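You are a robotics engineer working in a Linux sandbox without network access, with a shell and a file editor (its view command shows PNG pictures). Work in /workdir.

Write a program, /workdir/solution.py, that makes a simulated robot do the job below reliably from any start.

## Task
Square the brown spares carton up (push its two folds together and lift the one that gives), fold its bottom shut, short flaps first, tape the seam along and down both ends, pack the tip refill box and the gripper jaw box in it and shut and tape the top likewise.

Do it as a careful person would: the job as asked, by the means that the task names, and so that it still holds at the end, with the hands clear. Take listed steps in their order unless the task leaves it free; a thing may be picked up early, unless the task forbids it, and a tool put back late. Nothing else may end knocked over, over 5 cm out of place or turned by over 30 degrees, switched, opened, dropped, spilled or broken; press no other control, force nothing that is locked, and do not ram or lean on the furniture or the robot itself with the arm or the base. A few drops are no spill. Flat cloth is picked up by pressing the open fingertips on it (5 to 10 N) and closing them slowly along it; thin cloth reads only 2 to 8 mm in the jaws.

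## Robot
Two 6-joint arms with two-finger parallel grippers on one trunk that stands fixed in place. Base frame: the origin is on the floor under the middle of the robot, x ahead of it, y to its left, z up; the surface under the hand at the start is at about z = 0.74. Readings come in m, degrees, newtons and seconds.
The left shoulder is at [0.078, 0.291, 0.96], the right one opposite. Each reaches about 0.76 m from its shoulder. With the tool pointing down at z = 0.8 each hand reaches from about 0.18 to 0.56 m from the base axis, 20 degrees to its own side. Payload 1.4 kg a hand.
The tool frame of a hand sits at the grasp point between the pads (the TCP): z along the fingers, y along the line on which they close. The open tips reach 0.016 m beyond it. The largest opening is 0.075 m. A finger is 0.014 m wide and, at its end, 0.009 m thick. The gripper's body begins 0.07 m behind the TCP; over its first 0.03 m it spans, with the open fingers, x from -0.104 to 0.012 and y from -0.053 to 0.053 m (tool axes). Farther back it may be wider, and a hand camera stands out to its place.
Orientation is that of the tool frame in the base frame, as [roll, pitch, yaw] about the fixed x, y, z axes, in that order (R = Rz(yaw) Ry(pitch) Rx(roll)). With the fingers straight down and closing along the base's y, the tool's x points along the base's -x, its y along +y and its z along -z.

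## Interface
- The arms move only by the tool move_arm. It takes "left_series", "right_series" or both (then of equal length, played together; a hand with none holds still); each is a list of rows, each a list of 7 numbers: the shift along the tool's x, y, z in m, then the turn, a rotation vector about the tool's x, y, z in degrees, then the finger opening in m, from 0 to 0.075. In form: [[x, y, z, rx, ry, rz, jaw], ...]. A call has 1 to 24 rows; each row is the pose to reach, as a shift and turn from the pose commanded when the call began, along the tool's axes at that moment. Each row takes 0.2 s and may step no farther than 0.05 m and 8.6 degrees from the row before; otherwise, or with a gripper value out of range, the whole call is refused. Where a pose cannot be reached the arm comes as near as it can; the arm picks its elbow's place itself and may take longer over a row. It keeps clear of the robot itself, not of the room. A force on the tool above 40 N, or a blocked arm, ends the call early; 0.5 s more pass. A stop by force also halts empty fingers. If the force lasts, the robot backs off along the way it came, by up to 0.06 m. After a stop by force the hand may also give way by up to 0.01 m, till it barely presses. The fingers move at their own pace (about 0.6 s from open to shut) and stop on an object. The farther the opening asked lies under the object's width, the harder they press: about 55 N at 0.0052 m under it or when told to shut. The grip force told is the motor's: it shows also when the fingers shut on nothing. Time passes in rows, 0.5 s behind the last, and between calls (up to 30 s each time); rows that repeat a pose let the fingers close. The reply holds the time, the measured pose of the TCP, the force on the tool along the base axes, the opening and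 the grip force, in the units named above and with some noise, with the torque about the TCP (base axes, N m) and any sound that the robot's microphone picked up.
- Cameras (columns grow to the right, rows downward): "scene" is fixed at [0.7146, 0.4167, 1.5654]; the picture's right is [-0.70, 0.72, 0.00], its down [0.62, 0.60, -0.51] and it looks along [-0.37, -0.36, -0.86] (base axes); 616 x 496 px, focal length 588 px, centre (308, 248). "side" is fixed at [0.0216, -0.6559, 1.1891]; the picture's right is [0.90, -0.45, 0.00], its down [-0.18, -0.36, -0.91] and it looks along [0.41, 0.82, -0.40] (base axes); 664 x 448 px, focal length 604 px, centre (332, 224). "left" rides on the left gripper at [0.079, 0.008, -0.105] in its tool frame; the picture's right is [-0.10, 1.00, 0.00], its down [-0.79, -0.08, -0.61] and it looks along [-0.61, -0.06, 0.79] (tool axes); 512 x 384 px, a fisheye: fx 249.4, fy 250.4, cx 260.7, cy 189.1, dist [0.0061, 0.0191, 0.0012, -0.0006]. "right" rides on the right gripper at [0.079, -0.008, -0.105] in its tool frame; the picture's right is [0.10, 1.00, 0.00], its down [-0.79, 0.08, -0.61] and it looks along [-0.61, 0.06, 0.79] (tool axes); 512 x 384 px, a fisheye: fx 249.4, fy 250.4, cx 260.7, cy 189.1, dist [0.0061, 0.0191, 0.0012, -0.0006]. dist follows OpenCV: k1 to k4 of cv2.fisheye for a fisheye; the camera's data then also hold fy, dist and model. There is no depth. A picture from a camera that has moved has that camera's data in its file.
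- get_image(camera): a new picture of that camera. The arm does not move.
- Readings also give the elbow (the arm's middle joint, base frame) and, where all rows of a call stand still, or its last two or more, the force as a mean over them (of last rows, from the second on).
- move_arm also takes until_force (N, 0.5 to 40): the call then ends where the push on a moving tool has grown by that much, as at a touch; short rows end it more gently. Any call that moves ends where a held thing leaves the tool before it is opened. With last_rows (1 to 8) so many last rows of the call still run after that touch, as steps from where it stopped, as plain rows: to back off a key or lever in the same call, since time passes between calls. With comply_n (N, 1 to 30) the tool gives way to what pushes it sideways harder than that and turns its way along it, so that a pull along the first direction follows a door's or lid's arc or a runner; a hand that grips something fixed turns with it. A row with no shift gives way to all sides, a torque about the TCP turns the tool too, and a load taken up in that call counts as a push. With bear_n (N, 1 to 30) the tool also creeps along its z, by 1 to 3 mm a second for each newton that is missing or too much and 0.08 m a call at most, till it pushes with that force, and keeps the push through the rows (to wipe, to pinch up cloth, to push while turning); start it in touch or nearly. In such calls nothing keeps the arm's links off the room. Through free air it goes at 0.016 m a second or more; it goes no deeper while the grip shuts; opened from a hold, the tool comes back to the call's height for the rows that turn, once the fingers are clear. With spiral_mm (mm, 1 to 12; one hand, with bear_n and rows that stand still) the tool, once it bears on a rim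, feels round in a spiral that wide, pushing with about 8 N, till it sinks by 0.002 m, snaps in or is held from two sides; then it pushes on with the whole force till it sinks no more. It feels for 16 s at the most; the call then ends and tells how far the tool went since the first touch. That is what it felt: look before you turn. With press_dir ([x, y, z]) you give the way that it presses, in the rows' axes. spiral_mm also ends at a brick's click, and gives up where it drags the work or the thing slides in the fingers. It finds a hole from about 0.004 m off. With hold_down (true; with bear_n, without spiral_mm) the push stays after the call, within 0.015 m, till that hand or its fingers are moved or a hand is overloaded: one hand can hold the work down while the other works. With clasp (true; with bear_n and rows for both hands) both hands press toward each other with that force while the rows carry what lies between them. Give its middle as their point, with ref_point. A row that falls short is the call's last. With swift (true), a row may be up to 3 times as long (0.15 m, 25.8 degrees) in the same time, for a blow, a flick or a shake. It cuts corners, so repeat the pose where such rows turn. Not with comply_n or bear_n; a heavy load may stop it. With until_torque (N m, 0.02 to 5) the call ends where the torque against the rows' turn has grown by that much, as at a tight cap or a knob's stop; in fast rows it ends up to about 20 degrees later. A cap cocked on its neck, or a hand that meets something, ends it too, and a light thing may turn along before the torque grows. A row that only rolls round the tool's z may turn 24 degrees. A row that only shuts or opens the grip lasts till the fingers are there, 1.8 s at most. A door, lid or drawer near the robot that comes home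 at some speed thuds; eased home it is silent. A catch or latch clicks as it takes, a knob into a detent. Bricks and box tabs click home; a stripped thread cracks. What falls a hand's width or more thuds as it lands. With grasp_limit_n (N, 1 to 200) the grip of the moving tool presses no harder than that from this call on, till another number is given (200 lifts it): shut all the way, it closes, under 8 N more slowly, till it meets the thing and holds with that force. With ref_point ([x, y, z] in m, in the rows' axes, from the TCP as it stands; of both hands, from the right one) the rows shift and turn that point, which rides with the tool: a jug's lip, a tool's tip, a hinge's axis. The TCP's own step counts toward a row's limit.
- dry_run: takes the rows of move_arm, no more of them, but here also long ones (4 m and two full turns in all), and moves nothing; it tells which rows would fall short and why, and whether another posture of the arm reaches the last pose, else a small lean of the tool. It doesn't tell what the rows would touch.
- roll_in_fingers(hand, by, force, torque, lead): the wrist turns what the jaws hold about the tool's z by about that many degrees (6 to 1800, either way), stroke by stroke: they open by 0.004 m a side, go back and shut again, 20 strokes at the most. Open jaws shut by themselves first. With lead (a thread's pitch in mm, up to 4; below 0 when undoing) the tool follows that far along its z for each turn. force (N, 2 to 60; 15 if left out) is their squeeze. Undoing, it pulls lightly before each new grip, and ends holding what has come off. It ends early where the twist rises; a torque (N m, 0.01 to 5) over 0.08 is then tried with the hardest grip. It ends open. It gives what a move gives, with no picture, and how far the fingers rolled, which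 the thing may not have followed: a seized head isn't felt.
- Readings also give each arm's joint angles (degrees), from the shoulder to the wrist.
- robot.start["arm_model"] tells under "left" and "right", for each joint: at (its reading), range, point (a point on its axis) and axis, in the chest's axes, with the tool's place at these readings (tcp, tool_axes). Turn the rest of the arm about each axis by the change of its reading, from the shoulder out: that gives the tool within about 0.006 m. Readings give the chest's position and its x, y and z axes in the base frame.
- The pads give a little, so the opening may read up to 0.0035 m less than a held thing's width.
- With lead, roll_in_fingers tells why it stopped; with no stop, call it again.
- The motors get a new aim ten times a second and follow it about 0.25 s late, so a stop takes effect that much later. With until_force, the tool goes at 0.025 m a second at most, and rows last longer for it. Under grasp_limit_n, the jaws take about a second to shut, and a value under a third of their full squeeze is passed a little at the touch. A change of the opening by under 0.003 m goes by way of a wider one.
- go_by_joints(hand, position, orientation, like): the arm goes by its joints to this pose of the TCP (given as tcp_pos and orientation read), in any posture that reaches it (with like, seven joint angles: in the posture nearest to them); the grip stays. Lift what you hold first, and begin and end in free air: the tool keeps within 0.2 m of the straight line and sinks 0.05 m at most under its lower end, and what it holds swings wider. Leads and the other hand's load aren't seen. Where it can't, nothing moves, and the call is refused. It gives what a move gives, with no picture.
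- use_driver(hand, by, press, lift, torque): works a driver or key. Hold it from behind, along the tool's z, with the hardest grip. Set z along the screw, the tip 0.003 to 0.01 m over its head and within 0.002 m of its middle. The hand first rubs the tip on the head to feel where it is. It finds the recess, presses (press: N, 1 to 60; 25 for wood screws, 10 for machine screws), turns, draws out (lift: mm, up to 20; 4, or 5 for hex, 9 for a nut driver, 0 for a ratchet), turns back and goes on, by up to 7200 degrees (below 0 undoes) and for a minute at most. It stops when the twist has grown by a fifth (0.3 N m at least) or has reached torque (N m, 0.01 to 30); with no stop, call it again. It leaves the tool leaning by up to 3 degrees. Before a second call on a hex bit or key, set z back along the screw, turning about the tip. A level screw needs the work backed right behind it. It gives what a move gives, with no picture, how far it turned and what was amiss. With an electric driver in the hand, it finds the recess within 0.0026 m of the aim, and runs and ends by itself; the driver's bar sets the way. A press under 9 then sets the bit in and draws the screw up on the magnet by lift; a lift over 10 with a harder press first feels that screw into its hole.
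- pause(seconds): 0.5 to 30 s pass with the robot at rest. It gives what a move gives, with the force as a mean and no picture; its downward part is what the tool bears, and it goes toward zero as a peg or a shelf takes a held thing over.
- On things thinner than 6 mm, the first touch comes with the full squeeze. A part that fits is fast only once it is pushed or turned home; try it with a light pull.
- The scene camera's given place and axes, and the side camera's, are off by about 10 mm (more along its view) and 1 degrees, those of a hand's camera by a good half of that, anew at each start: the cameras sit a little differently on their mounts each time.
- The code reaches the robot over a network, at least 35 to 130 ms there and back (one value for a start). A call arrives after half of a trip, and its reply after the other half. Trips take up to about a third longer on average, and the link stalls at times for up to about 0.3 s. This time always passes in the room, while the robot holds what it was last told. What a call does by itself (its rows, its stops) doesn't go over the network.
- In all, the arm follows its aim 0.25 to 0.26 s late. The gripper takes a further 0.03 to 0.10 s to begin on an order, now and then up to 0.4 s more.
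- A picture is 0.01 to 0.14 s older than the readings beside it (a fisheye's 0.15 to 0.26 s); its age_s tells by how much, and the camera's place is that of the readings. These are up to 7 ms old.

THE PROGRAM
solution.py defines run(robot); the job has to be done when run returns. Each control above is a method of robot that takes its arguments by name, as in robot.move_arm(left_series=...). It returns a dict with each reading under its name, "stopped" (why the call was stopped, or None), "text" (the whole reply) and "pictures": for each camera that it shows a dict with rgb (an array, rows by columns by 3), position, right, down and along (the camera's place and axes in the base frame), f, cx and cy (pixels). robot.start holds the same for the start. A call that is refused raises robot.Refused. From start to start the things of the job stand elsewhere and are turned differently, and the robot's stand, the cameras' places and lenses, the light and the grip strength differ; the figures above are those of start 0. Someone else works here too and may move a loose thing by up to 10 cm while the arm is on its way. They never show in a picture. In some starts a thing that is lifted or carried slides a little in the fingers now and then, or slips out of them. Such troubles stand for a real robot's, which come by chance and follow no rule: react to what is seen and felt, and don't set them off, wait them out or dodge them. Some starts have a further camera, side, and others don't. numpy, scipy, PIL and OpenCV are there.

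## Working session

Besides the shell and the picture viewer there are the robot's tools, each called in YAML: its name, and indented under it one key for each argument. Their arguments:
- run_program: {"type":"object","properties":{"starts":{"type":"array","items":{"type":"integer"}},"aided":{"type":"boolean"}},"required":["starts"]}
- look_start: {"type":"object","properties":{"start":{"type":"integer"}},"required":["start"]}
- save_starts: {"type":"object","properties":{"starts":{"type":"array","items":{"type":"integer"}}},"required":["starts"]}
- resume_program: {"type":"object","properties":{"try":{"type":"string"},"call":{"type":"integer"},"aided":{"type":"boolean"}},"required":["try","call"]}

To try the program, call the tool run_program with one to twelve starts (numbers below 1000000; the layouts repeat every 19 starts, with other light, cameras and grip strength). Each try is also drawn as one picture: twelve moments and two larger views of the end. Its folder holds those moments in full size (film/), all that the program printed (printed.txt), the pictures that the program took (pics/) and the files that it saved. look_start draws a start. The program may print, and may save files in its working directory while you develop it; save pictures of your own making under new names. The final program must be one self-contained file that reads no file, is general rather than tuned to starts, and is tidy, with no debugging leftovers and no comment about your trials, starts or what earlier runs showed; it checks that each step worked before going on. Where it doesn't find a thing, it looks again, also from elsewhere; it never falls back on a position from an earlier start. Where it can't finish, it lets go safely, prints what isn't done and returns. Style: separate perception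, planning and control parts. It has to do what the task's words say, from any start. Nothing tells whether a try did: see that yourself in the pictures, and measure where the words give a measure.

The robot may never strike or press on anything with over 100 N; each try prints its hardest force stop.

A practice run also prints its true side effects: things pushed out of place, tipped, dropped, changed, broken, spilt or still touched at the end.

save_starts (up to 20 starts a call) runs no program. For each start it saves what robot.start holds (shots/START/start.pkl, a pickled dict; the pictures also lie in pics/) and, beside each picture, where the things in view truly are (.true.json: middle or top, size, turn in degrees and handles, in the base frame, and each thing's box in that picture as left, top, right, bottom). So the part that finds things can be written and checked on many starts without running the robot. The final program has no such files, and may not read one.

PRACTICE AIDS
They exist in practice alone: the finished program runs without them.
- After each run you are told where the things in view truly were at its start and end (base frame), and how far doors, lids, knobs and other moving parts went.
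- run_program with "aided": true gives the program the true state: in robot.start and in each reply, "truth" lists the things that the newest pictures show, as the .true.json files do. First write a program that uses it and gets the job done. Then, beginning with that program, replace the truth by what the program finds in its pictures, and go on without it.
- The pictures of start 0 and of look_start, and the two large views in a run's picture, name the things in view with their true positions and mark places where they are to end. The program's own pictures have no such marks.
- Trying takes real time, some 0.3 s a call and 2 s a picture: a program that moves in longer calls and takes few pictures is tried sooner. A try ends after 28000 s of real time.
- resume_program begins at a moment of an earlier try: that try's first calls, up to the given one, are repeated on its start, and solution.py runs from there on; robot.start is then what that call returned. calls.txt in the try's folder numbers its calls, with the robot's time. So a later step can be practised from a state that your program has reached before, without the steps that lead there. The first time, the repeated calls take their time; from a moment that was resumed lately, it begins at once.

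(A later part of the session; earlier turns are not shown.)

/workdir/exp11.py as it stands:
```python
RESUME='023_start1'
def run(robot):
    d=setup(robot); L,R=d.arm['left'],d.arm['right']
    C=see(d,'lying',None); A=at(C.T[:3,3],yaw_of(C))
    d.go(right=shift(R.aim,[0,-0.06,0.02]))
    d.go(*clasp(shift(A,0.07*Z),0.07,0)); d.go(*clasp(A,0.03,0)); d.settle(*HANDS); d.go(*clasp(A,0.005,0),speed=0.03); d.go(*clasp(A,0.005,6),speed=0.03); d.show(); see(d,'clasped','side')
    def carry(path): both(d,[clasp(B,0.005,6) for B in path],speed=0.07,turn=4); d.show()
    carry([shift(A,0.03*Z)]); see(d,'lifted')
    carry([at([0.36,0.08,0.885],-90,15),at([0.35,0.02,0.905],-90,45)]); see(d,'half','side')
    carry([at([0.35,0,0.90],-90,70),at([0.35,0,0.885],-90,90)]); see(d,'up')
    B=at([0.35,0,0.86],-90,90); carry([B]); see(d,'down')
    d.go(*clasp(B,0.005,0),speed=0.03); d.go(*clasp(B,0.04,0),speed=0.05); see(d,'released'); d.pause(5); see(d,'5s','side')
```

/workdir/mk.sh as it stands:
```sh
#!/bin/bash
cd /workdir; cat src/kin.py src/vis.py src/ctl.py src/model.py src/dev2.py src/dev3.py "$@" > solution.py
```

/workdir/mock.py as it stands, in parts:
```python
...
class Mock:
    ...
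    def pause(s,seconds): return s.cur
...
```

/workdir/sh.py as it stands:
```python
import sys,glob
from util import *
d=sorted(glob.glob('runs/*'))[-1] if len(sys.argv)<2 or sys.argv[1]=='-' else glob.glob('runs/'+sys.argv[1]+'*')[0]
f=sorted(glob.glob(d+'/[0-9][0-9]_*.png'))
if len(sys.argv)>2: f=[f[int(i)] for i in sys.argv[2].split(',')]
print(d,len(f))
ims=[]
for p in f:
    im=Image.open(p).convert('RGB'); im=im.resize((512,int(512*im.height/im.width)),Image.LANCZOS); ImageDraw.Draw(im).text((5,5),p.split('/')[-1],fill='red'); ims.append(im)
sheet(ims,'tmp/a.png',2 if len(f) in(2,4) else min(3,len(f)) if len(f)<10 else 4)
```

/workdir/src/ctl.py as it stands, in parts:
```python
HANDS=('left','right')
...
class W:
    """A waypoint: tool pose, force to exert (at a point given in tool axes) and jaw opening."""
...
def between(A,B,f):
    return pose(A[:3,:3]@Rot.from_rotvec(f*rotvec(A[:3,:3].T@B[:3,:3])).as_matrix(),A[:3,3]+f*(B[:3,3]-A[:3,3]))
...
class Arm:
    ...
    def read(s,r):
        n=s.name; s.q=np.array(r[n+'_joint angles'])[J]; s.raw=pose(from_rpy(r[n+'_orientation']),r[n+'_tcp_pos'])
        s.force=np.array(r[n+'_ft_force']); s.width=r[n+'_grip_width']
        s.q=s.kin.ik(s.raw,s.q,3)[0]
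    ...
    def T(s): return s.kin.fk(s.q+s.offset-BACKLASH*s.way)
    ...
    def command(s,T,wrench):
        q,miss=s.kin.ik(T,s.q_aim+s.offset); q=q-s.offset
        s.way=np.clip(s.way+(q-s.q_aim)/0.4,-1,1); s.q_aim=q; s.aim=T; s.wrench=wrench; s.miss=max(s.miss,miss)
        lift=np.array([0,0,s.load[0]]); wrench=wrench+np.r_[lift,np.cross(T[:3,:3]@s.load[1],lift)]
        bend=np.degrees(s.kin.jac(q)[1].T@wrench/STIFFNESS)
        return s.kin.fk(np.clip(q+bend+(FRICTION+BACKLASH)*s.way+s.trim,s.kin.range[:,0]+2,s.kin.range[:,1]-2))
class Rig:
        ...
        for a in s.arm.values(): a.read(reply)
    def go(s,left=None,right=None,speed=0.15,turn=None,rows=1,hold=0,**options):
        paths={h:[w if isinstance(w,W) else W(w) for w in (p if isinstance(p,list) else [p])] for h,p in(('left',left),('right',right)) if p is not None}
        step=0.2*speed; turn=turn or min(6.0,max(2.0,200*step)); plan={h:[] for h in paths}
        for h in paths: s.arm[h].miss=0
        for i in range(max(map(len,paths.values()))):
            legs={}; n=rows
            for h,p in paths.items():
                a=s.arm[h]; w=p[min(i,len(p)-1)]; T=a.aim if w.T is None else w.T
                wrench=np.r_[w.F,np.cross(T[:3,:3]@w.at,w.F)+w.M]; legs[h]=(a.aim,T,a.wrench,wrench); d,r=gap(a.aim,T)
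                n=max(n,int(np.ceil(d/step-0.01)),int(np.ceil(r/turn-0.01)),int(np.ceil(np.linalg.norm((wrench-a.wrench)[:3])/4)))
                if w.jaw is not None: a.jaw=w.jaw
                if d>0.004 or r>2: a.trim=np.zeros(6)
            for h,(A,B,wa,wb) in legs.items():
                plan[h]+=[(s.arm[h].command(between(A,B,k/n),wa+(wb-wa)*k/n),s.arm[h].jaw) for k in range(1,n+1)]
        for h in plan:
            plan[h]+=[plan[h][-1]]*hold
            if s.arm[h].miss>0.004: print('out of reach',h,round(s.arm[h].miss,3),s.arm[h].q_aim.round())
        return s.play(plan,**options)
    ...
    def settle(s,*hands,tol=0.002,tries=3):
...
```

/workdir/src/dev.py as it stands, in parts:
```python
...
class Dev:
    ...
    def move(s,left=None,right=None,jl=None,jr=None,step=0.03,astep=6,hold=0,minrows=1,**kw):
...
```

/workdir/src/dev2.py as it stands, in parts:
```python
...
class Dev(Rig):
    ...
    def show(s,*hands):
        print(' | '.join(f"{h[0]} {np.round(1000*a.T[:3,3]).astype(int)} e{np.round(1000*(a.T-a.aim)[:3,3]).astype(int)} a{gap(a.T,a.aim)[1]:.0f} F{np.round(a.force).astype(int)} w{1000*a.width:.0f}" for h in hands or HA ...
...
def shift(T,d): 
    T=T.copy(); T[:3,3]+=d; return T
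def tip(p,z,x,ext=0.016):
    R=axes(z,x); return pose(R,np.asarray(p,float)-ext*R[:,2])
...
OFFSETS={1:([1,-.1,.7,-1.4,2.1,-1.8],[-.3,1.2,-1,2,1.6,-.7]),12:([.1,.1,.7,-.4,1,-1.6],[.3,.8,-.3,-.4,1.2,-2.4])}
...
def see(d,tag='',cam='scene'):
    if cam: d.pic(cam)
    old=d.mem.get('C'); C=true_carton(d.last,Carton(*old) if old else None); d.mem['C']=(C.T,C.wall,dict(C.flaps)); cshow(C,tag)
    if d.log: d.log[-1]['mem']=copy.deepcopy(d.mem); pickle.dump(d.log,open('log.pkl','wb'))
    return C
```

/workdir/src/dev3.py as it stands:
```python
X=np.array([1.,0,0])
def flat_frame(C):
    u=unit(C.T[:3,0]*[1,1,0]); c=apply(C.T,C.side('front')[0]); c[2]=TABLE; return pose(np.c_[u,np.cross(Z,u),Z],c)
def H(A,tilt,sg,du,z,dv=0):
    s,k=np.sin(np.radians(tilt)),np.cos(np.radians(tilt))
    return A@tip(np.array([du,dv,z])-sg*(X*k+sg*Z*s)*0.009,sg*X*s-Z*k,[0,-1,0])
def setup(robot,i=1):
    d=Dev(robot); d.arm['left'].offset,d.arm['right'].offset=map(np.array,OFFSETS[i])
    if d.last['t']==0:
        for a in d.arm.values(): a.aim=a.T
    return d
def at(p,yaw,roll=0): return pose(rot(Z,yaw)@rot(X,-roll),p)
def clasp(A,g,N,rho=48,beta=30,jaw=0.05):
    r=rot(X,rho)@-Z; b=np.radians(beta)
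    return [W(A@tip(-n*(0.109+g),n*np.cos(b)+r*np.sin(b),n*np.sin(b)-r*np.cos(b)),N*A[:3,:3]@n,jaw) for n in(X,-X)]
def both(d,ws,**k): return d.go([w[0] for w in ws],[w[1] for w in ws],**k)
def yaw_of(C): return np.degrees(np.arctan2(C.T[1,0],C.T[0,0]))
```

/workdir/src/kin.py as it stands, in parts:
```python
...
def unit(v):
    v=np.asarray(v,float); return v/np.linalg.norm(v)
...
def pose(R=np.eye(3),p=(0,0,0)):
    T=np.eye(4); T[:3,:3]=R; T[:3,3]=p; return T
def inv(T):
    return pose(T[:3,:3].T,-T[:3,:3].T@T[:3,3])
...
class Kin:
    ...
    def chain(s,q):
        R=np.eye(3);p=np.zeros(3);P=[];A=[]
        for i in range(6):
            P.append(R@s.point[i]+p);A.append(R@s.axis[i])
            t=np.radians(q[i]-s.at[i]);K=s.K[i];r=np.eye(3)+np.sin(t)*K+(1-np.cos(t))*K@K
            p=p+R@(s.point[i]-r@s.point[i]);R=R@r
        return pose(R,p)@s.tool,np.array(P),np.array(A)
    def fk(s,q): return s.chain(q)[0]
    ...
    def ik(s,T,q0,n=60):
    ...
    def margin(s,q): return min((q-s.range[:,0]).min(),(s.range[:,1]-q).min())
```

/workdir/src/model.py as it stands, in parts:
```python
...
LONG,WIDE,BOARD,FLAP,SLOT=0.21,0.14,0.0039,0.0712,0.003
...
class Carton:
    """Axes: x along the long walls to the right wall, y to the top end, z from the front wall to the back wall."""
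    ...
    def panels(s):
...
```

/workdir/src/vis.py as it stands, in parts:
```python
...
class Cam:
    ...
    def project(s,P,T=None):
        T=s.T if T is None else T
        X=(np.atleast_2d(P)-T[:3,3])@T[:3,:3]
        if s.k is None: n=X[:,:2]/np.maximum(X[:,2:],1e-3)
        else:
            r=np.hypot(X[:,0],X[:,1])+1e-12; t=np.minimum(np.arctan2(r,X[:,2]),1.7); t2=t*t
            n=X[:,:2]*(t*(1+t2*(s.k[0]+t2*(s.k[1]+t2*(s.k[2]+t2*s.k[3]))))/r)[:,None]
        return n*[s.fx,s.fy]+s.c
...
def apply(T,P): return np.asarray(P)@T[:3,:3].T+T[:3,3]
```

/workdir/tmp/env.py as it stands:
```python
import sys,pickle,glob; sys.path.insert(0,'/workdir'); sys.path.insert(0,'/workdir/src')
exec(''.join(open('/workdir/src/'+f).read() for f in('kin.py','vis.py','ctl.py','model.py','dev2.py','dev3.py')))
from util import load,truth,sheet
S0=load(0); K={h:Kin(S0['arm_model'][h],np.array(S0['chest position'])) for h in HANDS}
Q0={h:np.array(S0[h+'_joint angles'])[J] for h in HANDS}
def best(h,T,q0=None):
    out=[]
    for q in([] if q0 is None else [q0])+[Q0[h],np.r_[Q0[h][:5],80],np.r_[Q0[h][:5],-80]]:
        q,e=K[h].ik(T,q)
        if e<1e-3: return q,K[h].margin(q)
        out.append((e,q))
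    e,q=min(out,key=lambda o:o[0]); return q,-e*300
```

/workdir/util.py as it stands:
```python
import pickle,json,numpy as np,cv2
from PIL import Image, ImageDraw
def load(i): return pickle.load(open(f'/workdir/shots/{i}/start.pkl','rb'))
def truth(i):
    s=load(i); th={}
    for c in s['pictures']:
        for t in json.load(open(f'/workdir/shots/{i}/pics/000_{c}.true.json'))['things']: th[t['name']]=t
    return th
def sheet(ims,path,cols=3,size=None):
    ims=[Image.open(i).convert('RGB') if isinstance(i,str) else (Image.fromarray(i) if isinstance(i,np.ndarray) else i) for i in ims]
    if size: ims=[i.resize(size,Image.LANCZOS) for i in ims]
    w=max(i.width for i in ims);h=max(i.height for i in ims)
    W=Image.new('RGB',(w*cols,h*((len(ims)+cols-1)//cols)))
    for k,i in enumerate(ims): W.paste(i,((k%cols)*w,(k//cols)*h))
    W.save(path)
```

resume_program:
  try: "runs/023_start1"
  call: 32
  aided: true

```text
start 1: the program ran to its end; ended at 81 s after 22 calls; force stops 0; side effects: none; picture: runs/024_start1/film.png
truly, at the start (base frame, m): brown spares carton middle [0.455, 0.088, 0.742], turned -106.0 degrees; tip refill box middle [0.516, 0.347, 0.761], turned 1.0 degrees; brown spares carton inside top [0.412, 0.1, 0.813], turned -106.0 degrees; gripper jaw box middle [0.578, -0.242, 0.758], turned -132.0 degrees; blue tape gun middle [0.38, -0.329, 0.769], turned -82.0 degrees; brown spares carton right wall middle [0.407, -0.081, 0.744], turned to 2.0 degrees (shut 90.0, open 0.0); brown spares carton right bottom flap middle [0.328, -0.058, 0.744], turned to -0.0 degrees (shut 90.0, open 0.0); brown spares carton right top flap middle [0.486, -0.103, 0.744], turned to -0.0 degrees (shut 90.0, open 0.0); brown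 spares carton back wall middle [0.417, -0.047, 0.751], turned to 178.0 degrees (shut 90.0, open 0.0); brown spares carton back bottom flap middle [0.334, -0.023, 0.751], turned to 0.0 degrees (shut 90.0, open 0.0); brown spares carton left bottom flap middle [0.385, 0.144, 0.748], turned to 0.0 degrees (shut 90.0, open 0.0)
truly, at the end (base frame, m): brown spares carton middle [0.281, 0.002, 0.861], turned -89.0 degrees; tip refill box middle [0.516, 0.347, 0.761], turned 1.0 degrees; brown spares carton inside top [0.353, 0.003, 0.906], turned -89.0 degrees; gripper jaw box middle [0.578, -0.242, 0.758], turned -132.0 degrees; brown spares carton right wall middle [0.355, -0.106, 0.861], turned to 88.5 degrees (shut 90.0, open 0.0); brown spares carton left wall middle [0.352, 0.108, 0.861], turned to 88.5 degrees (shut 90.0, open 0.0); brown spares carton right bottom flap middle [0.355, -0.106, 0.944], turned to -0.0 degrees (shut 90.0, open 0.0); brown spares carton left bottom flap middle [0.352, 0.108, 0.944], turned to 0.0 degrees (shut 90.0, open 0.0); brown spares carton right top flap middle [0.355, -0.106, 0.779], turned to -0.0 degrees (shut 90.0, open 0.0); brown spares carton left top flap middle [0.352, 0.108, 0.779], turned to 0.0 degrees (shut 90.0, open 0.0); brown spares carton back wall middle [0.425, 0.001, 0.861], turned to 91.5 degrees (shut 90.0, open 0.0); brown spares carton back bottom flap middle [0.425, 0.001, 0.948], turned to 0.0 degrees (shut 90.0, open 0.0); brown spares carton front bottom flap middle [0.281, 0.002, 0.948], turned to 0.3 degrees (shut 90.0, open 0.0); brown spares carton back top flap middle [0.425, 0.001, 0.775], turned to 0.5 degrees (shut 90.0, open 0.0); brown spares carton front top flap middle [0.281, 0.002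, 0.775], turned to -0.1 degrees (shut 90.0, open 0.0); blue tape gun middle [0.38, -0.329, 0.769], turned -82.0 degrees
truly, parts that move: brown spares carton right wall turns from 90 (shut) to 0 (open) degrees: 2 at the start, 2 to 135 on the way, 88.5 at the end; brown spares carton right bottom flap turns from 90 (shut) to 0 (open) degrees: -0 at the start, -0 to -0 on the way, -0 at the end; brown spares carton right top flap turns from 90 (shut) to 0 (open) degrees: -0 at the start, -0 to -0 on the way, -0 at the end; brown spares carton back wall turns from 90 (shut) to 0 (open) degrees: 178 at the start, 45 to 178 on the way, 91.5 at the end; brown spares carton back bottom flap turns from 90 (shut) to 0 (open) degrees: 0 at the start, 0 to 0 on the way, 0 at the end; brown spares carton left bottom flap turns from 90 (shut) to 0 (open) degrees: 0 at the start, 0 to 0 on the way, 0 at the end; brown spares carton left wall turns from 90 (shut) to 0 (open) degrees: 15.9 at the start, 15.9 to 135 on the way, 88.5 at the end; brown spares carton left top flap turns from 90 (shut) to 0 (open) degrees: 0 at the start, 0 to 0 on the way, 0 at the end
lying [381 158 812] yaw-93 uz-0.00 v[ 1.   -0.05  0.  ] wall80 B:f0,r-0,b0,l0 T:f0,r-0,b0,l0
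l [378 284 816] e[-3 -2 -2] a1 F[0 6 0] w50 | r [377  31 820] e[8 0 2] a3 F[ 0 -6  3] w50
clasped [385 158 814] yaw-91 uz-0.00 v[ 1.   -0.02 -0.  ] wall88 B:f0,r-0,b0,l0 T:f0,r-0,b0,l0
l [377 282 846] e[-4 -5 -2] a2 F[ 0  5 -1] w50 | r [372  29 842] e[ 3 -2 -6] a2 F[ 1 -5 -2] w50
lifted [379 155 839] yaw-92 uz-0.06 v[ 1.   -0.03 -0.03] wall94 B:f0,r-0,b0,l0 T:f0,r-0,b0,l0
l [346 147 910] e[-4 -1 -3] a1 F[-1  6 -2] w50 | r [ 353 -108  909] e[ 4 -1 -4] a1 F[-1 -6  0] w50
half [347  21 903] yaw-90 uz0.02 v[ 0.68 -0.01 -0.73] wall90 B:f0,r-0,b0,l0 T:f0,r-0,b0,l0
l [352 128 886] e[-4  0 -5] a1 F[-2  6  1] w50 | r [ 354 -129  887] e[-1 -1 -4] a2 F[ 0 -6  0] w50
up [348   1 887] yaw-89 uz0.06 v[-0.   -0.06 -1.  ] wall92 B:f0,r-0,b0,l0 T:f0,r-0,b0,l0
l [353 127 868] e[-3 -1  2] a1 F[-1  7  1] w50 | r [ 354 -129  864] e[-1 -1 -2] a1 F[-1 -8  1] w50
down [351   1 864] yaw-89 uz0.03 v[ 0.   -0.03 -1.  ] wall91 B:f0,r-0,b0,l0 T:f0,r-0,b0,l0
released [353   1 861] yaw-89 uz-0.00 v[ 0.  0. -1.] wall88 B:f0,r-0,b0,l0 T:f-0,r-0,b0,l0
5s [353   1 861] yaw-89 uz-0.00 v[ 0.  0. -1.] wall88 B:f0,r-0,b0,l0 T:f-0,r-0,b0,l0
```

```bash
cd /workdir; python3 sh.py; tail -1 runs/024_start1/calls.txt
```

```text
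runs/024_start1 7
54 80.9 s get_image
```

View /workdir/tmp/a.png

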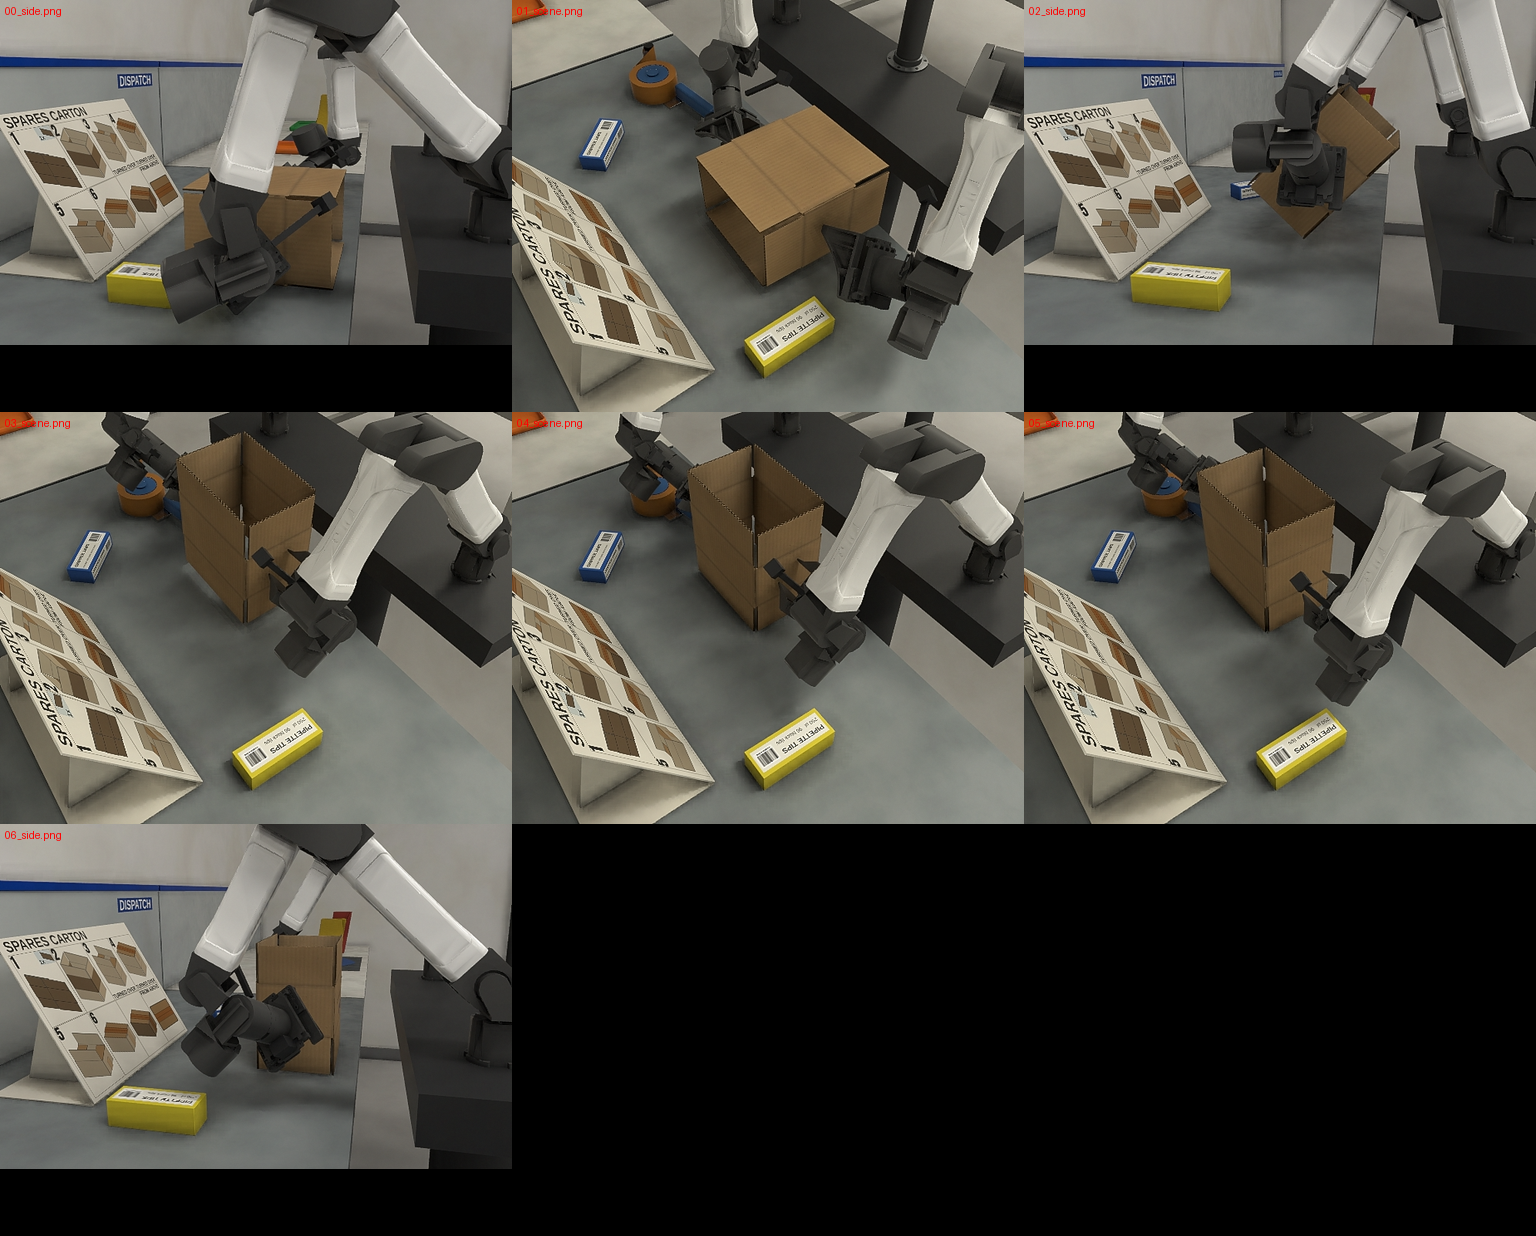

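```bash
cd /workdir && cat >> src/dev3.py <<'E'
Y=np.array([0,1.,0])
def stand(C):
    "frame on the carton's axis at the height of the upper long hinges"
    return at(C.T[:3,3]+Z*0.0507,yaw_of(C))
def on_short(S,n,deg,r,tilt=18,off=0.0):
    a=np.radians(deg); t=np.radians(tilt); d=Z*np.cos(a)+n*np.sin(a); o=-n*np.cos(a)+Z*np.sin(a)
    return S@tip(-n*0.105-Z*0.0039+d*r+o*(0.0039+0.005+off),n*np.sin(t)-Z*np.cos(t),-Y,0.010)
E
cat > exp12.py <<'E'
RESUME='024_start1'
def run(robot):
    d=setup(robot); L,R=d.arm['left'],d.arm['right']
    C=see(d,'stand',None); S=stand(C)
    P=lambda deg,r,tilt=18,off=0:[W(on_short(S,n,deg,r,tilt,off),jaw=0) for n in(X,-X)]
    d.go(shift(L.aim,[0,0.04,0.05]),shift(R.aim,[0,-0.04,0.05])); d.go(*P(0,0.06,25,0.06)); d.go(*P(0,0.06,25,0.02)); d.settle(*HANDS)
    last=0
    for top in(90,120,150):
        both(d,[P(a,0.058-0.008*a/150,25-10*a/150) for a in range(last,top+1,15)],speed=0.05); d.show(); see(d,f'at{top}','side' if top==90 else 'scene')
        last=top-75; both(d,[P(a,0.058-0.008*a/150,25-10*a/150,0.005) for a in range(top,last-1,-15)],speed=0.05); d.pause(2); see(d,'rest')
    d.go(*P(30,0.09,25)); d.pause(20); see(d,'20s')
E
./mk.sh exp12.py; python3 mock.py 1 024_start1 | grep -v 'yaw-'
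```

```text
out of reach left 0.01 [-13.  43. 100.  89.  37.  78.]
out of reach right 0.01 [-12.  41. 102.  86.  37.  77.]
out of reach left 0.015 [ 8. 13. 93. 70. 63. 12.]
out of reach right 0.017 [ 9. 14. 93. 68. 64. 10.]
l [352  56 914] e[  0   0 -12] a2 F[-1  0  0] w0 | r [354 -54 914] e[  0   0 -12] a2 F[-1  0  0] w0
l [352  62 888] e[  0   2 -12] a1 F[-1  0  0] w0 | r [354 -59 887] e[  0  -2 -12] a1 F[-1  0  0] w0
l [353  82 867] e[  1   6 -12] a2 F[-1  0  0] w0 | r [356 -80 867] e[  1  -6 -12] a2 F[-1  0  0] w0
mock ok 13 108.80000000000003
```

```bash
cd /workdir && python3 - <<'E'
s=open('src/ctl.py').read()
s=s.replace("def go(s,left=None,right=None,speed=0.15,turn=None,rows=1,hold=0,**options):","def go(s,left=None,right=None,speed=0.15,turn=None,rows=1,hold=0,joints=False,**options):")
s=s.replace("""                plan[h]+=[(s.arm[h].command(between(A,B,k/n),wa+(wb-wa)*k/n),s.arm[h].jaw) for k in range(1,n+1)]
""","""                a=s.arm[h]; way=[between(A,B,k/n) for k in range(1,n+1)]
                if joints:
                    q0=q1=a.q_aim+a.offset
                    for T in way: q1=a.kin.ik(T,q1)[0]
                    way=[a.kin.fk(q0+(q1-q0)*k/n) for k in range(1,n)]+[B]
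                plan[h]+=[(a.command(T,wa+(wb-wa)*(k+1)/n),a.jaw) for k,T in enumerate(way)]
""")
open('src/ctl.py','w').write(s)
s=open('exp12.py').read()
s=s.replace("d.go(shift(L.aim,[0,0.04,0.05]),shift(R.aim,[0,-0.04,0.05])); d.go(*P(0,0.06,25,0.06));","d.go(*clasp(at(C.T[:3,3]+0.03*Z,yaw_of(C)),0.08,0,0,45),joints=True); d.go(*P(0,0.06,25,0.06),joints=True);")
open('exp12.py','w').write(s)
E
./mk.sh exp12.py; python3 mock.py 1 024_start1 | grep -v 'yaw-'
```

```text
l [352  56 914] e[  0   0 -12] a2 F[-1  0  0] w0 | r [354 -54 914] e[  0   0 -12] a2 F[-1  0  0] w0
l [352  62 888] e[  0   2 -12] a1 F[-1  0  0] w0 | r [354 -59 887] e[  0  -2 -12] a1 F[-1  0  0] w0
l [353  82 867] e[  1   6 -12] a2 F[-1  0  0] w0 | r [356 -80 867] e[  1  -6 -12] a2 F[-1  0  0] w0
mock ok 13 109.00000000000003
```

resume_program:
  try: "runs/024_start1"
  call: 54
  aided: true

```text
start 1: the program ran to its end; ended at 144 s after 24 calls; force stops 0; side effects: none; picture: runs/025_start1/film.png
truly, at the start (base frame, m): brown spares carton middle [0.455, 0.088, 0.742], turned -106.0 degrees; tip refill box middle [0.516, 0.347, 0.761], turned 1.0 degrees; brown spares carton inside top [0.412, 0.1, 0.813], turned -106.0 degrees; gripper jaw box middle [0.578, -0.242, 0.758], turned -132.0 degrees; blue tape gun middle [0.38, -0.329, 0.769], turned -82.0 degrees; brown spares carton right wall middle [0.407, -0.081, 0.744], turned to 2.0 degrees (shut 90.0, open 0.0); brown spares carton right bottom flap middle [0.328, -0.058, 0.744], turned to -0.0 degrees (shut 90.0, open 0.0); brown spares carton right top flap middle [0.486, -0.103, 0.744], turned to -0.0 degrees (shut 90.0, open 0.0); brown spares carton back wall middle [0.417, -0.047, 0.751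], turned to 178.0 degrees (shut 90.0, open 0.0); brown spares carton back bottom flap middle [0.334, -0.023, 0.751], turned to 0.0 degrees (shut 90.0, open 0.0); brown spares carton left bottom flap middle [0.385, 0.144, 0.748], turned to 0.0 degrees (shut 90.0, open 0.0)
truly, at the end (base frame, m): brown spares carton middle [0.288, 0.007, 0.861], turned -89.0 degrees; tip refill box middle [0.516, 0.347, 0.761], turned 1.0 degrees; brown spares carton inside top [0.36, 0.008, 0.906], turned -89.0 degrees; gripper jaw box middle [0.578, -0.242, 0.758], turned -132.0 degrees; brown spares carton left bottom flap middle [0.357, 0.081, 0.927], turned to 58.5 degrees (shut 90.0, open 0.0); brown spares carton right bottom flap middle [0.363, -0.072, 0.926], turned to 59.3 degrees (shut 90.0, open 0.0); brown spares carton front bottom flap middle [0.288, 0.007, 0.948], turned to -0.7 degrees (shut 90.0, open 0.0); brown spares carton back bottom flap middle [0.433, 0.001, 0.947], turned to -1.5 degrees (shut 90.0, open 0.0); brown spares carton left wall middle [0.358, 0.111, 0.861], turned to 86.5 degrees (shut 90.0, open 0.0); brown spares carton right wall middle [0.362, -0.103, 0.861], turned to 86.5 degrees (shut 90.0, open 0.0); brown spares carton back wall middle [0.432, 0.001, 0.861], turned to 93.5 degrees (shut 90.0, open 0.0); brown spares carton left top flap middle [0.358, 0.111, 0.779], turned to -0.5 degrees (shut 90.0, open 0.0); brown spares carton right top flap middle [0.362, -0.102, 0.779], turned to 0.5 degrees (shut 90.0, open 0.0); brown spares carton front top flap middle [0.288, 0.007, 0.775], turned to -0.5 degrees (shut 90.0, open 0.0); brown spares carton back top flap middle [0.427, 0.001, 0.775], turned to 7.2 degrees (shut 90.0, open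 0.0); blue tape gun middle [0.38, -0.329, 0.769], turned -82.0 degrees
truly, parts that move: brown spares carton right wall turns from 90 (shut) to 0 (open) degrees: 2 at the start, 2 to 93.7 on the way, 86.5 at the end; brown spares carton right bottom flap turns from 90 (shut) to 0 (open) degrees: -0 at the start, -0 to 113.1 on the way, 59.3 at the end; brown spares carton right top flap turns from 90 (shut) to 0 (open) degrees: -0 at the start, -0 to 0.5 on the way, 0.5 at the end; brown spares carton back wall turns from 90 (shut) to 0 (open) degrees: 178 at the start, 86.3 to 178 on the way, 93.5 at the end; brown spares carton back bottom flap turns from 90 (shut) to 0 (open) degrees: 0 at the start, -2.6 to 11.5 on the way, -1.5 at the end; brown spares carton left bottom flap turns from 90 (shut) to 0 (open) degrees: 0 at the start, 0 to 111.6 on the way, 58.5 at the end; brown spares carton left wall turns from 90 (shut) to 0 (open) degrees: 79.6 at the start, 79.6 to 93.7 on the way, 86.5 at the end; brown spares carton left top flap turns from 90 (shut) to 0 (open) degrees: 0 at the start, -0.5 to 0 on the way, -0.5 at the end
stand [355   1 861] yaw-89 uz-0.00 v[ 0.  0. -1.] wall89 B:f0,r-0,b0,l0 T:f0,r-0,b0,l0
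l [364  67 946] e[ 9 11 20] a4 F[-1  8 12] w0 | r [369 -70 947] e[ 14 -16  21] a5 F[-1 -8 13] w0
at90 [368   1 861] yaw-89 uz-0.00 v[-0.01  0.   -1.  ] wall88 B:f0,r61,b3,l62 T:f-1,r-0,b10,l0
rest [352   4 861] yaw-90 uz0.00 v[-0. -0. -1.] wall88 B:f0,r30,b-1,l31 T:f2,r-0,b0,l0
l [387  66 932] e[33  6 32] a10 F[-1  8 18] w0 | r [386 -65 934] e[30 -8 35] a9 F[ 0 -7 17] w0
at120 [384   3 863] yaw-90 uz0.00 v[-0.08 -0.   -1.  ] wall89 B:f0,r77,b9,l79 T:f-1,r0,b18,l-0
rest [352   3 861] yaw-89 uz0.00 v[ 0. -0. -1.] wall87 B:f0,r42,b-1,l42 T:f2,r0,b5,l-0
l [395  62 912] e[ 41 -15  33] a12 F[ 0  2 16] w0 | r [395 -60 914] e[39 14 35] a12 F[ 0 -1 14] w0
at150 [394   4 869] yaw-89 uz0.00 v[-0.21 -0.   -0.98] wall87 B:f-1,r113,b12,l112 T:f-1,r0,b14,l-0
rest [360   4 861] yaw-89 uz-0.00 v[-0.  0. -1.] wall87 B:f-1,r68,b-2,l68 T:f-0,r0,b8,l-0
20s [360   4 861] yaw-89 uz-0.00 v[-0.  0. -1.] wall86 B:f-1,r59,b-2,l58 T:f-0,r0,b7,l-0
```

```bash
cd /workdir
cat > tmp/hand1.py <<'E'
exec(open('/workdir/tmp/env.py').read())
from PIL import ImageDraw
k=K['left']; q=np.array([0,20,90,20,90,0.]); T,P,A=k.chain(q); print(np.round(apply(inv(T),P),3)); print(np.round(A@T[:3,:3],2)); print(np.round(P,3),T[:3,3])
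ims=[]
for f,h in(('runs/024_start1/06_side.pkl','left'),('runs/024_start1/01_scene.pkl','left'),('shots/1','left')):
    if f.startswith('shots'): s=load(1); p=s['pictures']['side']; last=s
    else: e=pickle.load(open('/workdir/'+f,'rb')); p=e['pic']; last=e['last']
    cam=Cam(p); q=np.array(last[h+'_joint angles'])[J]+OFFSETS[1][0]; T,P,A=k.chain(q)
    im=Image.fromarray(p['rgb']).resize((p['rgb'].shape[1]*3,p['rgb'].shape[0]*3),Image.LANCZOS); im=im.point(lambda v:int(255*(v/255)**0.6)); dr=ImageDraw.Draw(im)
    def line(a,b,c='red'): dr.line([tuple(x) for x in 3*cam.project(np.array([a,b]))+1],fill=c)
    def box(lo,hi,c):
        V=apply(T,[[x,y,z] for x in(lo[0],hi[0]) for y in(lo[1],hi[1]) for z in(lo[2],hi[2])])
        for i in range(8):
            for b in(1,2,4):
                if not i&b: line(V[i],V[i|b],c)
    box((-.104,-.053,-.1),(.012,.053,-.07),'red'); box((-.074,-.03,-.24),(-.014,.03,-.1),'lime'); box((.066,-.005,-.118),(.092,.021,-.092),'cyan'); box((-.007,-.046,0),(.007,.046,.016),'yellow')
    for i in range(5): line(P[i],P[i+1],'blue')
    c=3*cam.project(apply(T,[[-0.03,0,-0.12]]))[0]; r=330 if f[0]=='r' else 560
    ims.append(im.crop((int(c[0]-r),int(c[1]-r),int(c[0]+r),int(c[1]+r))).resize((660,660)))
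sheet(ims,'/workdir/tmp/a.png',3)
E
python3 tmp/hand1.py
```

```text
[[ 0.388 -0.    -0.349]
 [ 0.344 -0.    -0.36 ]
 [ 0.096 -0.    -0.45 ]
 [-0.044 -0.    -0.24 ]
 [-0.083 -0.    -0.166]
 [-0.044 -0.    -0.131]]
[[ 0.77 -0.    0.64]
 [ 0.    1.   -0.  ]
 [ 0.    1.   -0.  ]
 [ 0.    1.   -0.  ]
 [-1.    0.   -0.  ]
 [ 0.    0.   -1.  ]]
[[0.06  0.3   0.919]
 [0.08  0.3   0.96 ]
 [0.17  0.3   1.208]
 [0.421 0.3   1.181]
 [0.503 0.3   1.163]
 [0.505 0.3   1.111]] [0.577 0.3   0.993]
```

View /workdir/tmp/a.png

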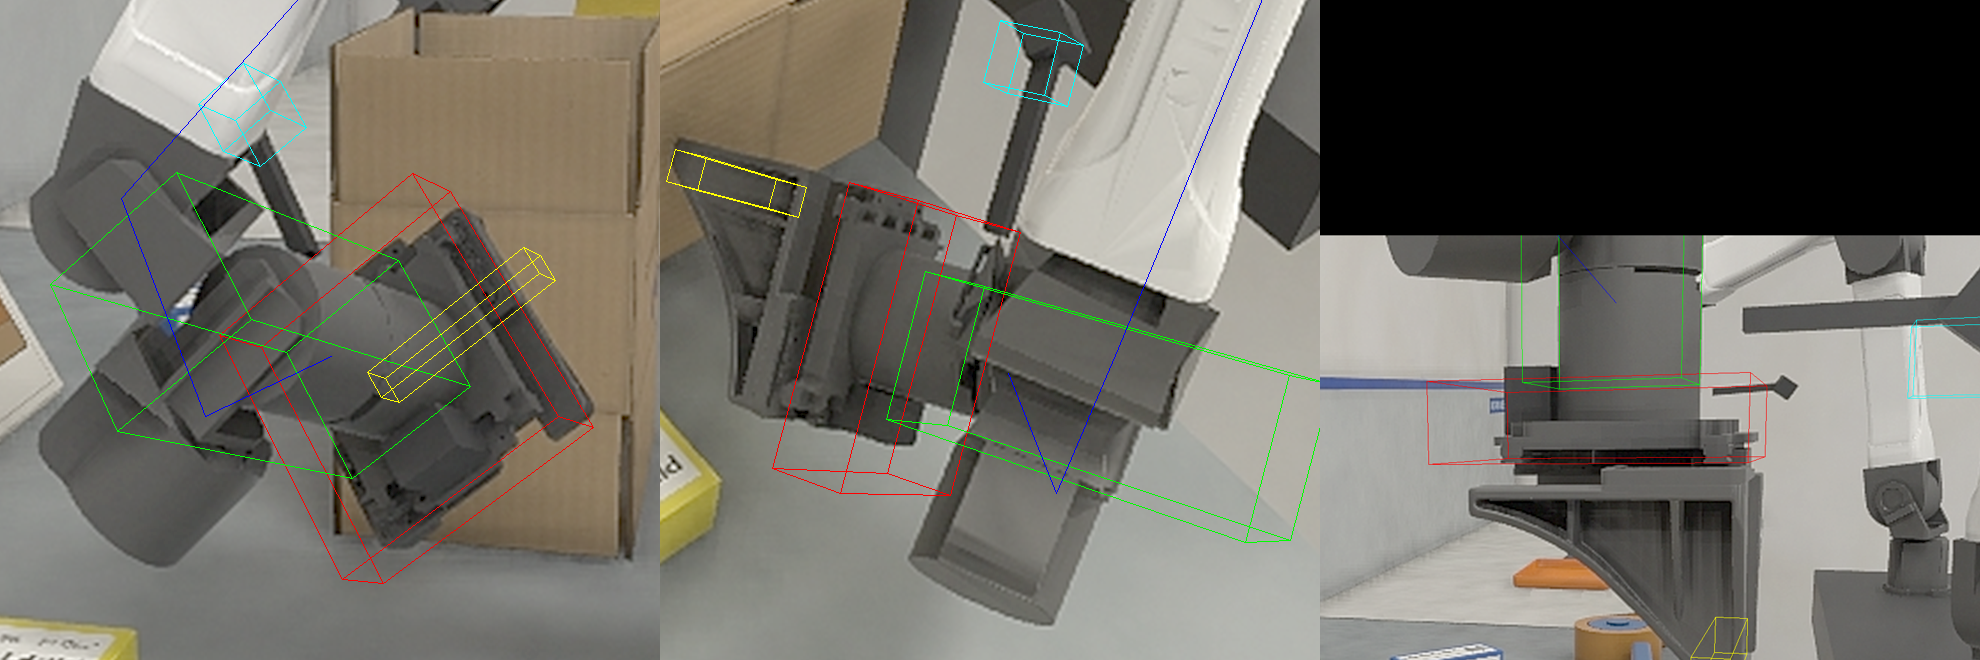

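```bash
cd /workdir && cat > src/body.py <<'E'
def _hand_spheres():
    plate=[(x,y,-0.07,0.011) for x in np.linspace(-0.085,0.002,5) for y in np.linspace(-0.043,0.043,5)]
    motor=[(-0.044,0,z,0.031) for z in(-0.105,-0.13,-0.155,-0.18)]+[(-0.083,0,-0.09,0.016)]
    camera=[(0.083,0,-0.11,0.021),(0.05,0,-0.115,0.008),(0.03,0,-0.117,0.008),(0.01,0,-0.12,0.008)]
    finger=[(x,0,z,0.005) for x,z in((0.002,0.011),(-0.002,0.011),(0.003,-0.005),(0.004,-0.02),(0.005,-0.035),(0.006,-0.05),(-0.013,-0.002),(-0.027,-0.016),(-0.043,-0.03),(-0.062,-0.043),(-0.085,-0.053),(-0.02,-0.035),(-0.04,-0.05))]
    return np.array(plate+motor+camera),np.array(finger)
HAND,FINGER=_hand_spheres()
def spheres(kin,q,jaw,tips=True):
    T,P,A=kin.chain(q); F=FINGER if tips else FINGER[2:]
    local=np.vstack([HAND]+[F+[0,s*(jaw/2+0.005),0,0] for s in(1,-1)])
    links=[(*(P[4]+A[4]*t),0.032) for t in(0.0,0.03)]+[(*(P[3]+A[3]*t),0.034) for t in(-0.01,0.01)]+[(*(P[4]-A[4]*0.07),0.022),(*((P[3]+P[4]-A[4]*0.04)/2),0.033)]
    links+=[(*(P[3]+(P[2]-P[3])*t),0.036) for t in np.linspace(0.15,1,7)]+[(*(P[1]+(P[2]-P[1])*t),0.042) for t in np.linspace(0,0.9,6)]
    return np.vstack([np.c_[apply(T,local[:,:3]),local[:,3]],links])
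def to_box(S,T,half):
    e=abs(apply(inv(T),S[:,:3]))-half
    return np.linalg.norm(np.maximum(e,0),axis=1)+np.minimum(e.max(1),0)-S[:,3]
def to_arm(S,O): return (np.linalg.norm(S[:,None,:3]-O[None,:,:3],axis=2)-S[:,3:]-O[:,3]).min()
def carton_boxes(C):
    return {k:(C.T@pose(np.c_[unit(a),unit(b),o],m+o*BOARD/2),np.array([np.linalg.norm(a),np.linalg.norm(b),BOARD/2])) for k,(m,a,b,o) in C.panels().items()}
E
sed -i 's#src/model.py#src/model.py src/body.py#' mk.sh; sed -i "s/'model.py',/'model.py','body.py',/" tmp/env.py
cat >> tmp/env.py <<'E'
def clear(h,T,jaw,C,q0=None):
    q,m=best(h,T,q0); S=spheres(K[h],q,jaw,False); dd={k:to_box(S,*b).min() for k,b in carton_boxes(C).items()}; k=min(dd,key=dd.get)
    return q,m,spheres(K[h],q,jaw),f"m{m:.0f} {1000*dd[k]:.0f}{k[0][0]}{k[1][0]}"
def draw(items,C=None,path='/workdir/tmp/a.png',boxes=()):
    "items: list of (list of sphere sets, carton)"
    from PIL import ImageDraw
    ims=[]
    for Ss,C in items:
      for a,b,sa in((1,0,-1),(0,2,1),(1,2,-1)):
        im=Image.new('RGB',(420,360),'white'); d=ImageDraw.Draw(im); o={0:0.33,1:0,2:1.02}
        px=lambda p:(210+sa*(p[a]-o[a])*560,180-(p[b]-o[b])*560)
        for T,half in list(carton_boxes(C).values())+list(boxes):
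            V=apply(T,[[x*half[0],y*half[1],0] for x,y in((1,1),(1,-1),(-1,-1),(-1,1))]); d.polygon([px(p) for p in V],outline='brown')
        for S,c in zip(Ss,('red','blue','green')):
            for s in S: x,y=px(s); r=s[3]*560; d.ellipse([x-r,y-r,x+r,y+r],outline=c)
        ims.append(im)
    sheet(ims,path,3 if len(items)<3 else 6)
E
python3 - <<'E'
s=open('/workdir/src/dev3.py').read()
s=s[:s.index('def on_short')]+'''def on_short(S,n,deg,r,tilt=38,off=0.0):
    a=np.radians(deg); t=np.radians(tilt); d=Z*np.cos(a)+n*np.sin(a); o=-n*np.cos(a)+Z*np.sin(a)
    return S@tip(-n*0.105-Z*0.0039+d*r+o*(0.0039+0.005+off),n*np.sin(t)-Z*np.cos(t),-n,0.010)
def on_long(S,n,deg,r,du,lean,side,off=0.0):
    "n: inward direction; hand leans out along the seam by side and across it by lean"
    a=np.radians(deg); d=Z*np.cos(a)+n*np.sin(a); o=-n*np.cos(a)+Z*np.sin(a); k=np.sign(du)
    return S@tip(X*du-n*0.07+d*r+o*(0.0039+0.006+off),-Z+n*np.tan(np.radians(lean))-k*X*np.tan(np.radians(side)),-k*X,0.010)
'''
open('/workdir/src/dev3.py','w').write(s)
E
cat > tmp/scan4.py <<'E'
exec(open('/workdir/tmp/env.py').read())
for x in(0.32,0.36):
  C=Carton(at([x,0,0.861],-90,90)); S=stand(C)
  for deg,tilt in((0,55),(45,50),(90,40),(120,35),(140,30),(150,25)):
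    C.flaps.update({('bottom','left'):deg,('bottom','right'):deg})
    o=[clear(h,on_short(S,n,deg,0.055,tilt),0,C) for h,n in zip(HANDS,(X,-X))]; print(x,deg,o[0][3],o[1][3],round(to_arm(o[0][2],o[1][2]),3),o[0][0].round())
  C.flaps.update({('bottom','left'):90,('bottom','right'):90})
  for deg,ln,lf in((0,25,10),(45,20,5),(90,15,0)):
    C.flaps.update({('bottom','front'):deg,('bottom','back'):deg})
    o=[clear('left',on_long(S,Y,deg,0.055,-0.035,ln,30),0,C),clear('right',on_long(S,-Y,deg,0.055,0.035,lf,30),0,C)]; print(x,'long',deg,o[0][3],o[1][3],round(to_arm(o[0][2],o[1][2]),3),o[0][0].round(),o[1][0].round())
E
python3 tmp/scan4.py
```

```text
0.32 0 m36 2bl m36 2br 0.214 [ 14.  -5. 121.  44.  38. -66.]
0.32 45 m44 13bl m44 13br 0.122 [ 25.  -3. 120.  36.  46. -54.]
0.32 90 m54 10bl m54 10br 0.041 [ 33.   4. 117.  34.  57. -49.]
0.32 120 m56 4bl m56 4br 0.029 [ 35.   8. 118.  32.  62. -49.]
0.32 140 m55 -0bl m55 -0br 0.031 [ 36.  10. 118.  33.  66. -50.]
0.32 150 m52 -2bl m52 -2br 0.029 [ 37.  12. 116.  36.  70. -50.]
0.32 long 0 m-16 3bf m4 -3bb 0.164 [ 49. -28. 142.  29.  89. 118.] [ 21.  26.  84.  67.  59. 114.]
0.32 long 45 m-9 5bf m0 1bb 0.088 [ 39. -17. 136.  28.  79. 118.] [ 24.  14. 103.  55.  61. 118.]
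0.32 long 90 m-6 2bf m-2 5bb 0.046 [ 34.  -7. 136.  22.  74. 118.] [ 27.   8. 119.  39.  63. 118.]
0.36 0 m35 2bl m35 2br 0.214 [ 13.   4. 112.  47.  37. -69.]
0.36 45 m43 13bl m43 13br 0.122 [ 22.   6. 111.  40.  45. -58.]
0.36 90 m50 10bl m50 10br 0.041 [ 30.  12. 108.  38.  56. -53.]
0.36 120 m52 4bl m52 4br 0.029 [ 31.  15. 109.  36.  61. -53.]
0.36 140 m51 -0bl m51 -0br 0.031 [ 32.  17. 109.  37.  65. -54.]
0.36 150 m48 -2bl m48 -2br 0.029 [ 33.  19. 107.  40.  69. -54.]
0.36 long 0 m-10 3bf m6 -3bb 0.16 [ 41. -20. 137.  27.  84. 118.] [ 19.  35.  70.  74.  59. 112.]
0.36 long 45 m-4 4bf m3 1bb 0.086 [ 33.  -9. 130.  27.  77. 118.] [ 22.  22.  92.  59.  61. 115.]
0.36 long 90 m-2 3bf m1 5bb 0.042 [ 29.   1. 128.  23.  72. 118.] [ 24.  16. 109.  42.  63. 117.]
```

```bash
cd /workdir && sed -i 's/-k\*X\*np.tan(np.radians(side)),-k\*X,0.010)/-k*X*np.tan(np.radians(side)),k*X,0.010)/' src/dev3.py && sed -i 's/-0.035,ln,30/-0.02,ln,50/; s/0.035,lf,30/0.02,lf,50/; s/((0,25,10),(45,20,5),(90,15,0))/((0,30,30),(45,20,20),(90,10,10))/' tmp/scan4.py && python3 tmp/scan4.py | grep long
cat > exp13.py <<'E'
RESUME='024_start1'
def run(robot):
    d=setup(robot); L,R=d.arm['left'],d.arm['right']
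    C=see(d,'stand',None); S=stand(C)
    P=lambda deg,off=0:[W(on_short(S,n,deg,0.058-0.006*deg/150,np.interp(deg,(0,90,150),(55,40,25)),off),jaw=0) for n in(X,-X)]
    d.go(*clasp(at(C.T[:3,3]+0.03*Z,yaw_of(C)),0.08,0,0,45),joints=True); d.go(*P(0,0.07),joints=True,turn=8); d.go(*P(0,0.02)); d.settle(*HANDS)
    both(d,[P(a) for a in range(0,91,15)],speed=0.06); d.show(); see(d,'at90','side')
    both(d,[P(a) for a in range(105,136,15)],speed=0.05); d.show(); see(d,'at135',None)
    both(d,[P(150)],speed=0.05); d.show(); see(d,'at150'); d.pause(10)
    both(d,[P(a) for a in (120,90,60)],speed=0.1); see(d,'rest',None)
    Q=lambda deg,off=0,r=0.058:[W(on_long(S,n,deg,r-0.006*deg/90,du,30-20*deg/90,50,off)) for n,du in((Y,-0.02),(-Y,0.02))]
    both(d,[[W(shift(w.T,0.06*Z)) for w in P(60)],Q(0,0.02,0.11),Q(0,0.015)]); see(d,'ready',None)
    for a in(10,20,35,55,75,90):
        both(d,[Q(a)],speed=0.04); d.show(); see(d,a,'side' if a in(35,90) else None)
E
./mk.sh exp13.py; python3 mock.py 1 024_start1 | grep -v 'yaw-\|^l '
```

```text
0.32 long 0 m33 1bf m2 1bb 0.145 [ 61. -26. 142.  11.  87. -41.] [ 24.  46.  51.  86.  37. -55.]
0.32 long 45 m40 6bf m31 6bb 0.066 [ 46. -16. 135.  13.  69. -44.] [ 27.  24.  87.  57.  40. -48.]
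0.32 long 90 m43 7bf m42 7bb 0.03 [ 39.  -4. 132.  11.  58. -44.] [ 30.  13. 110.  33.  44. -45.]
0.36 long 0 m37 1bf m-13 38bb 0.174 [ 52. -20. 138.  10.  80. -46.] [ 22.  67.  12.  88.  37. -57.]
0.36 long 45 m46 6bf m23 6bb 0.066 [ 40.  -9. 129.  14.  65. -48.] [ 25.  33.  73.  65.  39. -52.]
0.36 long 90 m51 7bf m41 7bb 0.03 [ 34.   3. 124.  14.  55. -48.] [ 27.  21.  99.  39.  43. -49.]
out of reach left 0.518 [ -6. -19. 133.  73.  33. 120.]
out of reach left 0.584 [  5. -27. 144.  54.  33. 120.]
out of reach left 0.636 [ 29.  10. 110.  38.  54. -50.]
out of reach right 0.075 [ 22.  67.   8.  86.  36. -57.]
out of reach right 0.066 [ 23.  53.  36.  86.  36. -56.]
mock ok 19 114.00000000000003
```

```bash
cd /workdir && python3 - <<'E'
s=open('src/ctl.py').read()
a=s.index("                if joints:"); b=s.index("                plan[h]+=[(a.command(T,wa")
s=s[:a]+"""                if joints:
                    q0=a.q_aim+a.offset; way=[a.kin.fk(q0+(goal[h]-q0)*k/n) for k in range(1,n)]+[B]
"""+s[b:]
s=s.replace("legs={}; n=rows","legs={}; goal={}; n=rows")
s=s.replace("                if w.jaw is not None: a.jaw=w.jaw","                if joints: goal[h]=a.kin.solve(T,a.q_aim+a.offset)[0]; n=max(n,int(abs(goal[h]-a.q_aim-a.offset).max()/turn)+1)\n                if w.jaw is not None: a.jaw=w.jaw")
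open('src/ctl.py','w').write(s)
s=open('src/kin.py').read()
s+='''    def solve(s,T,q0):
        tries=[]
        for seed in(q0,[20,10,110,30,90,0],[20,10,110,30,90,80],[20,10,110,30,90,-80]):
            q,miss=s.ik(T,seed); tries.append((miss,q))
            if miss<1e-3: return q,s.margin(q)
        miss,q=min(tries,key=lambda t:t[0]); return q,-300*miss
'''
open('src/kin.py','w').write(s)
s=open('exp13.py').read()
s=s.replace("30-20*deg/90,50,off)) for n,du in((Y,-0.02),(-Y,0.02))]","ln,50,off)) for n,du,ln in((Y,-0.02,20),(-Y,0.02,5))]").replace("joints=True,turn=8","joints=True")
open('exp13.py','w').write(s)
E
./mk.sh exp13.py; python3 mock.py 1 024_start1 | grep -v 'yaw-\|^l '
```

```text
mock ok 15 107.00000000000001
```

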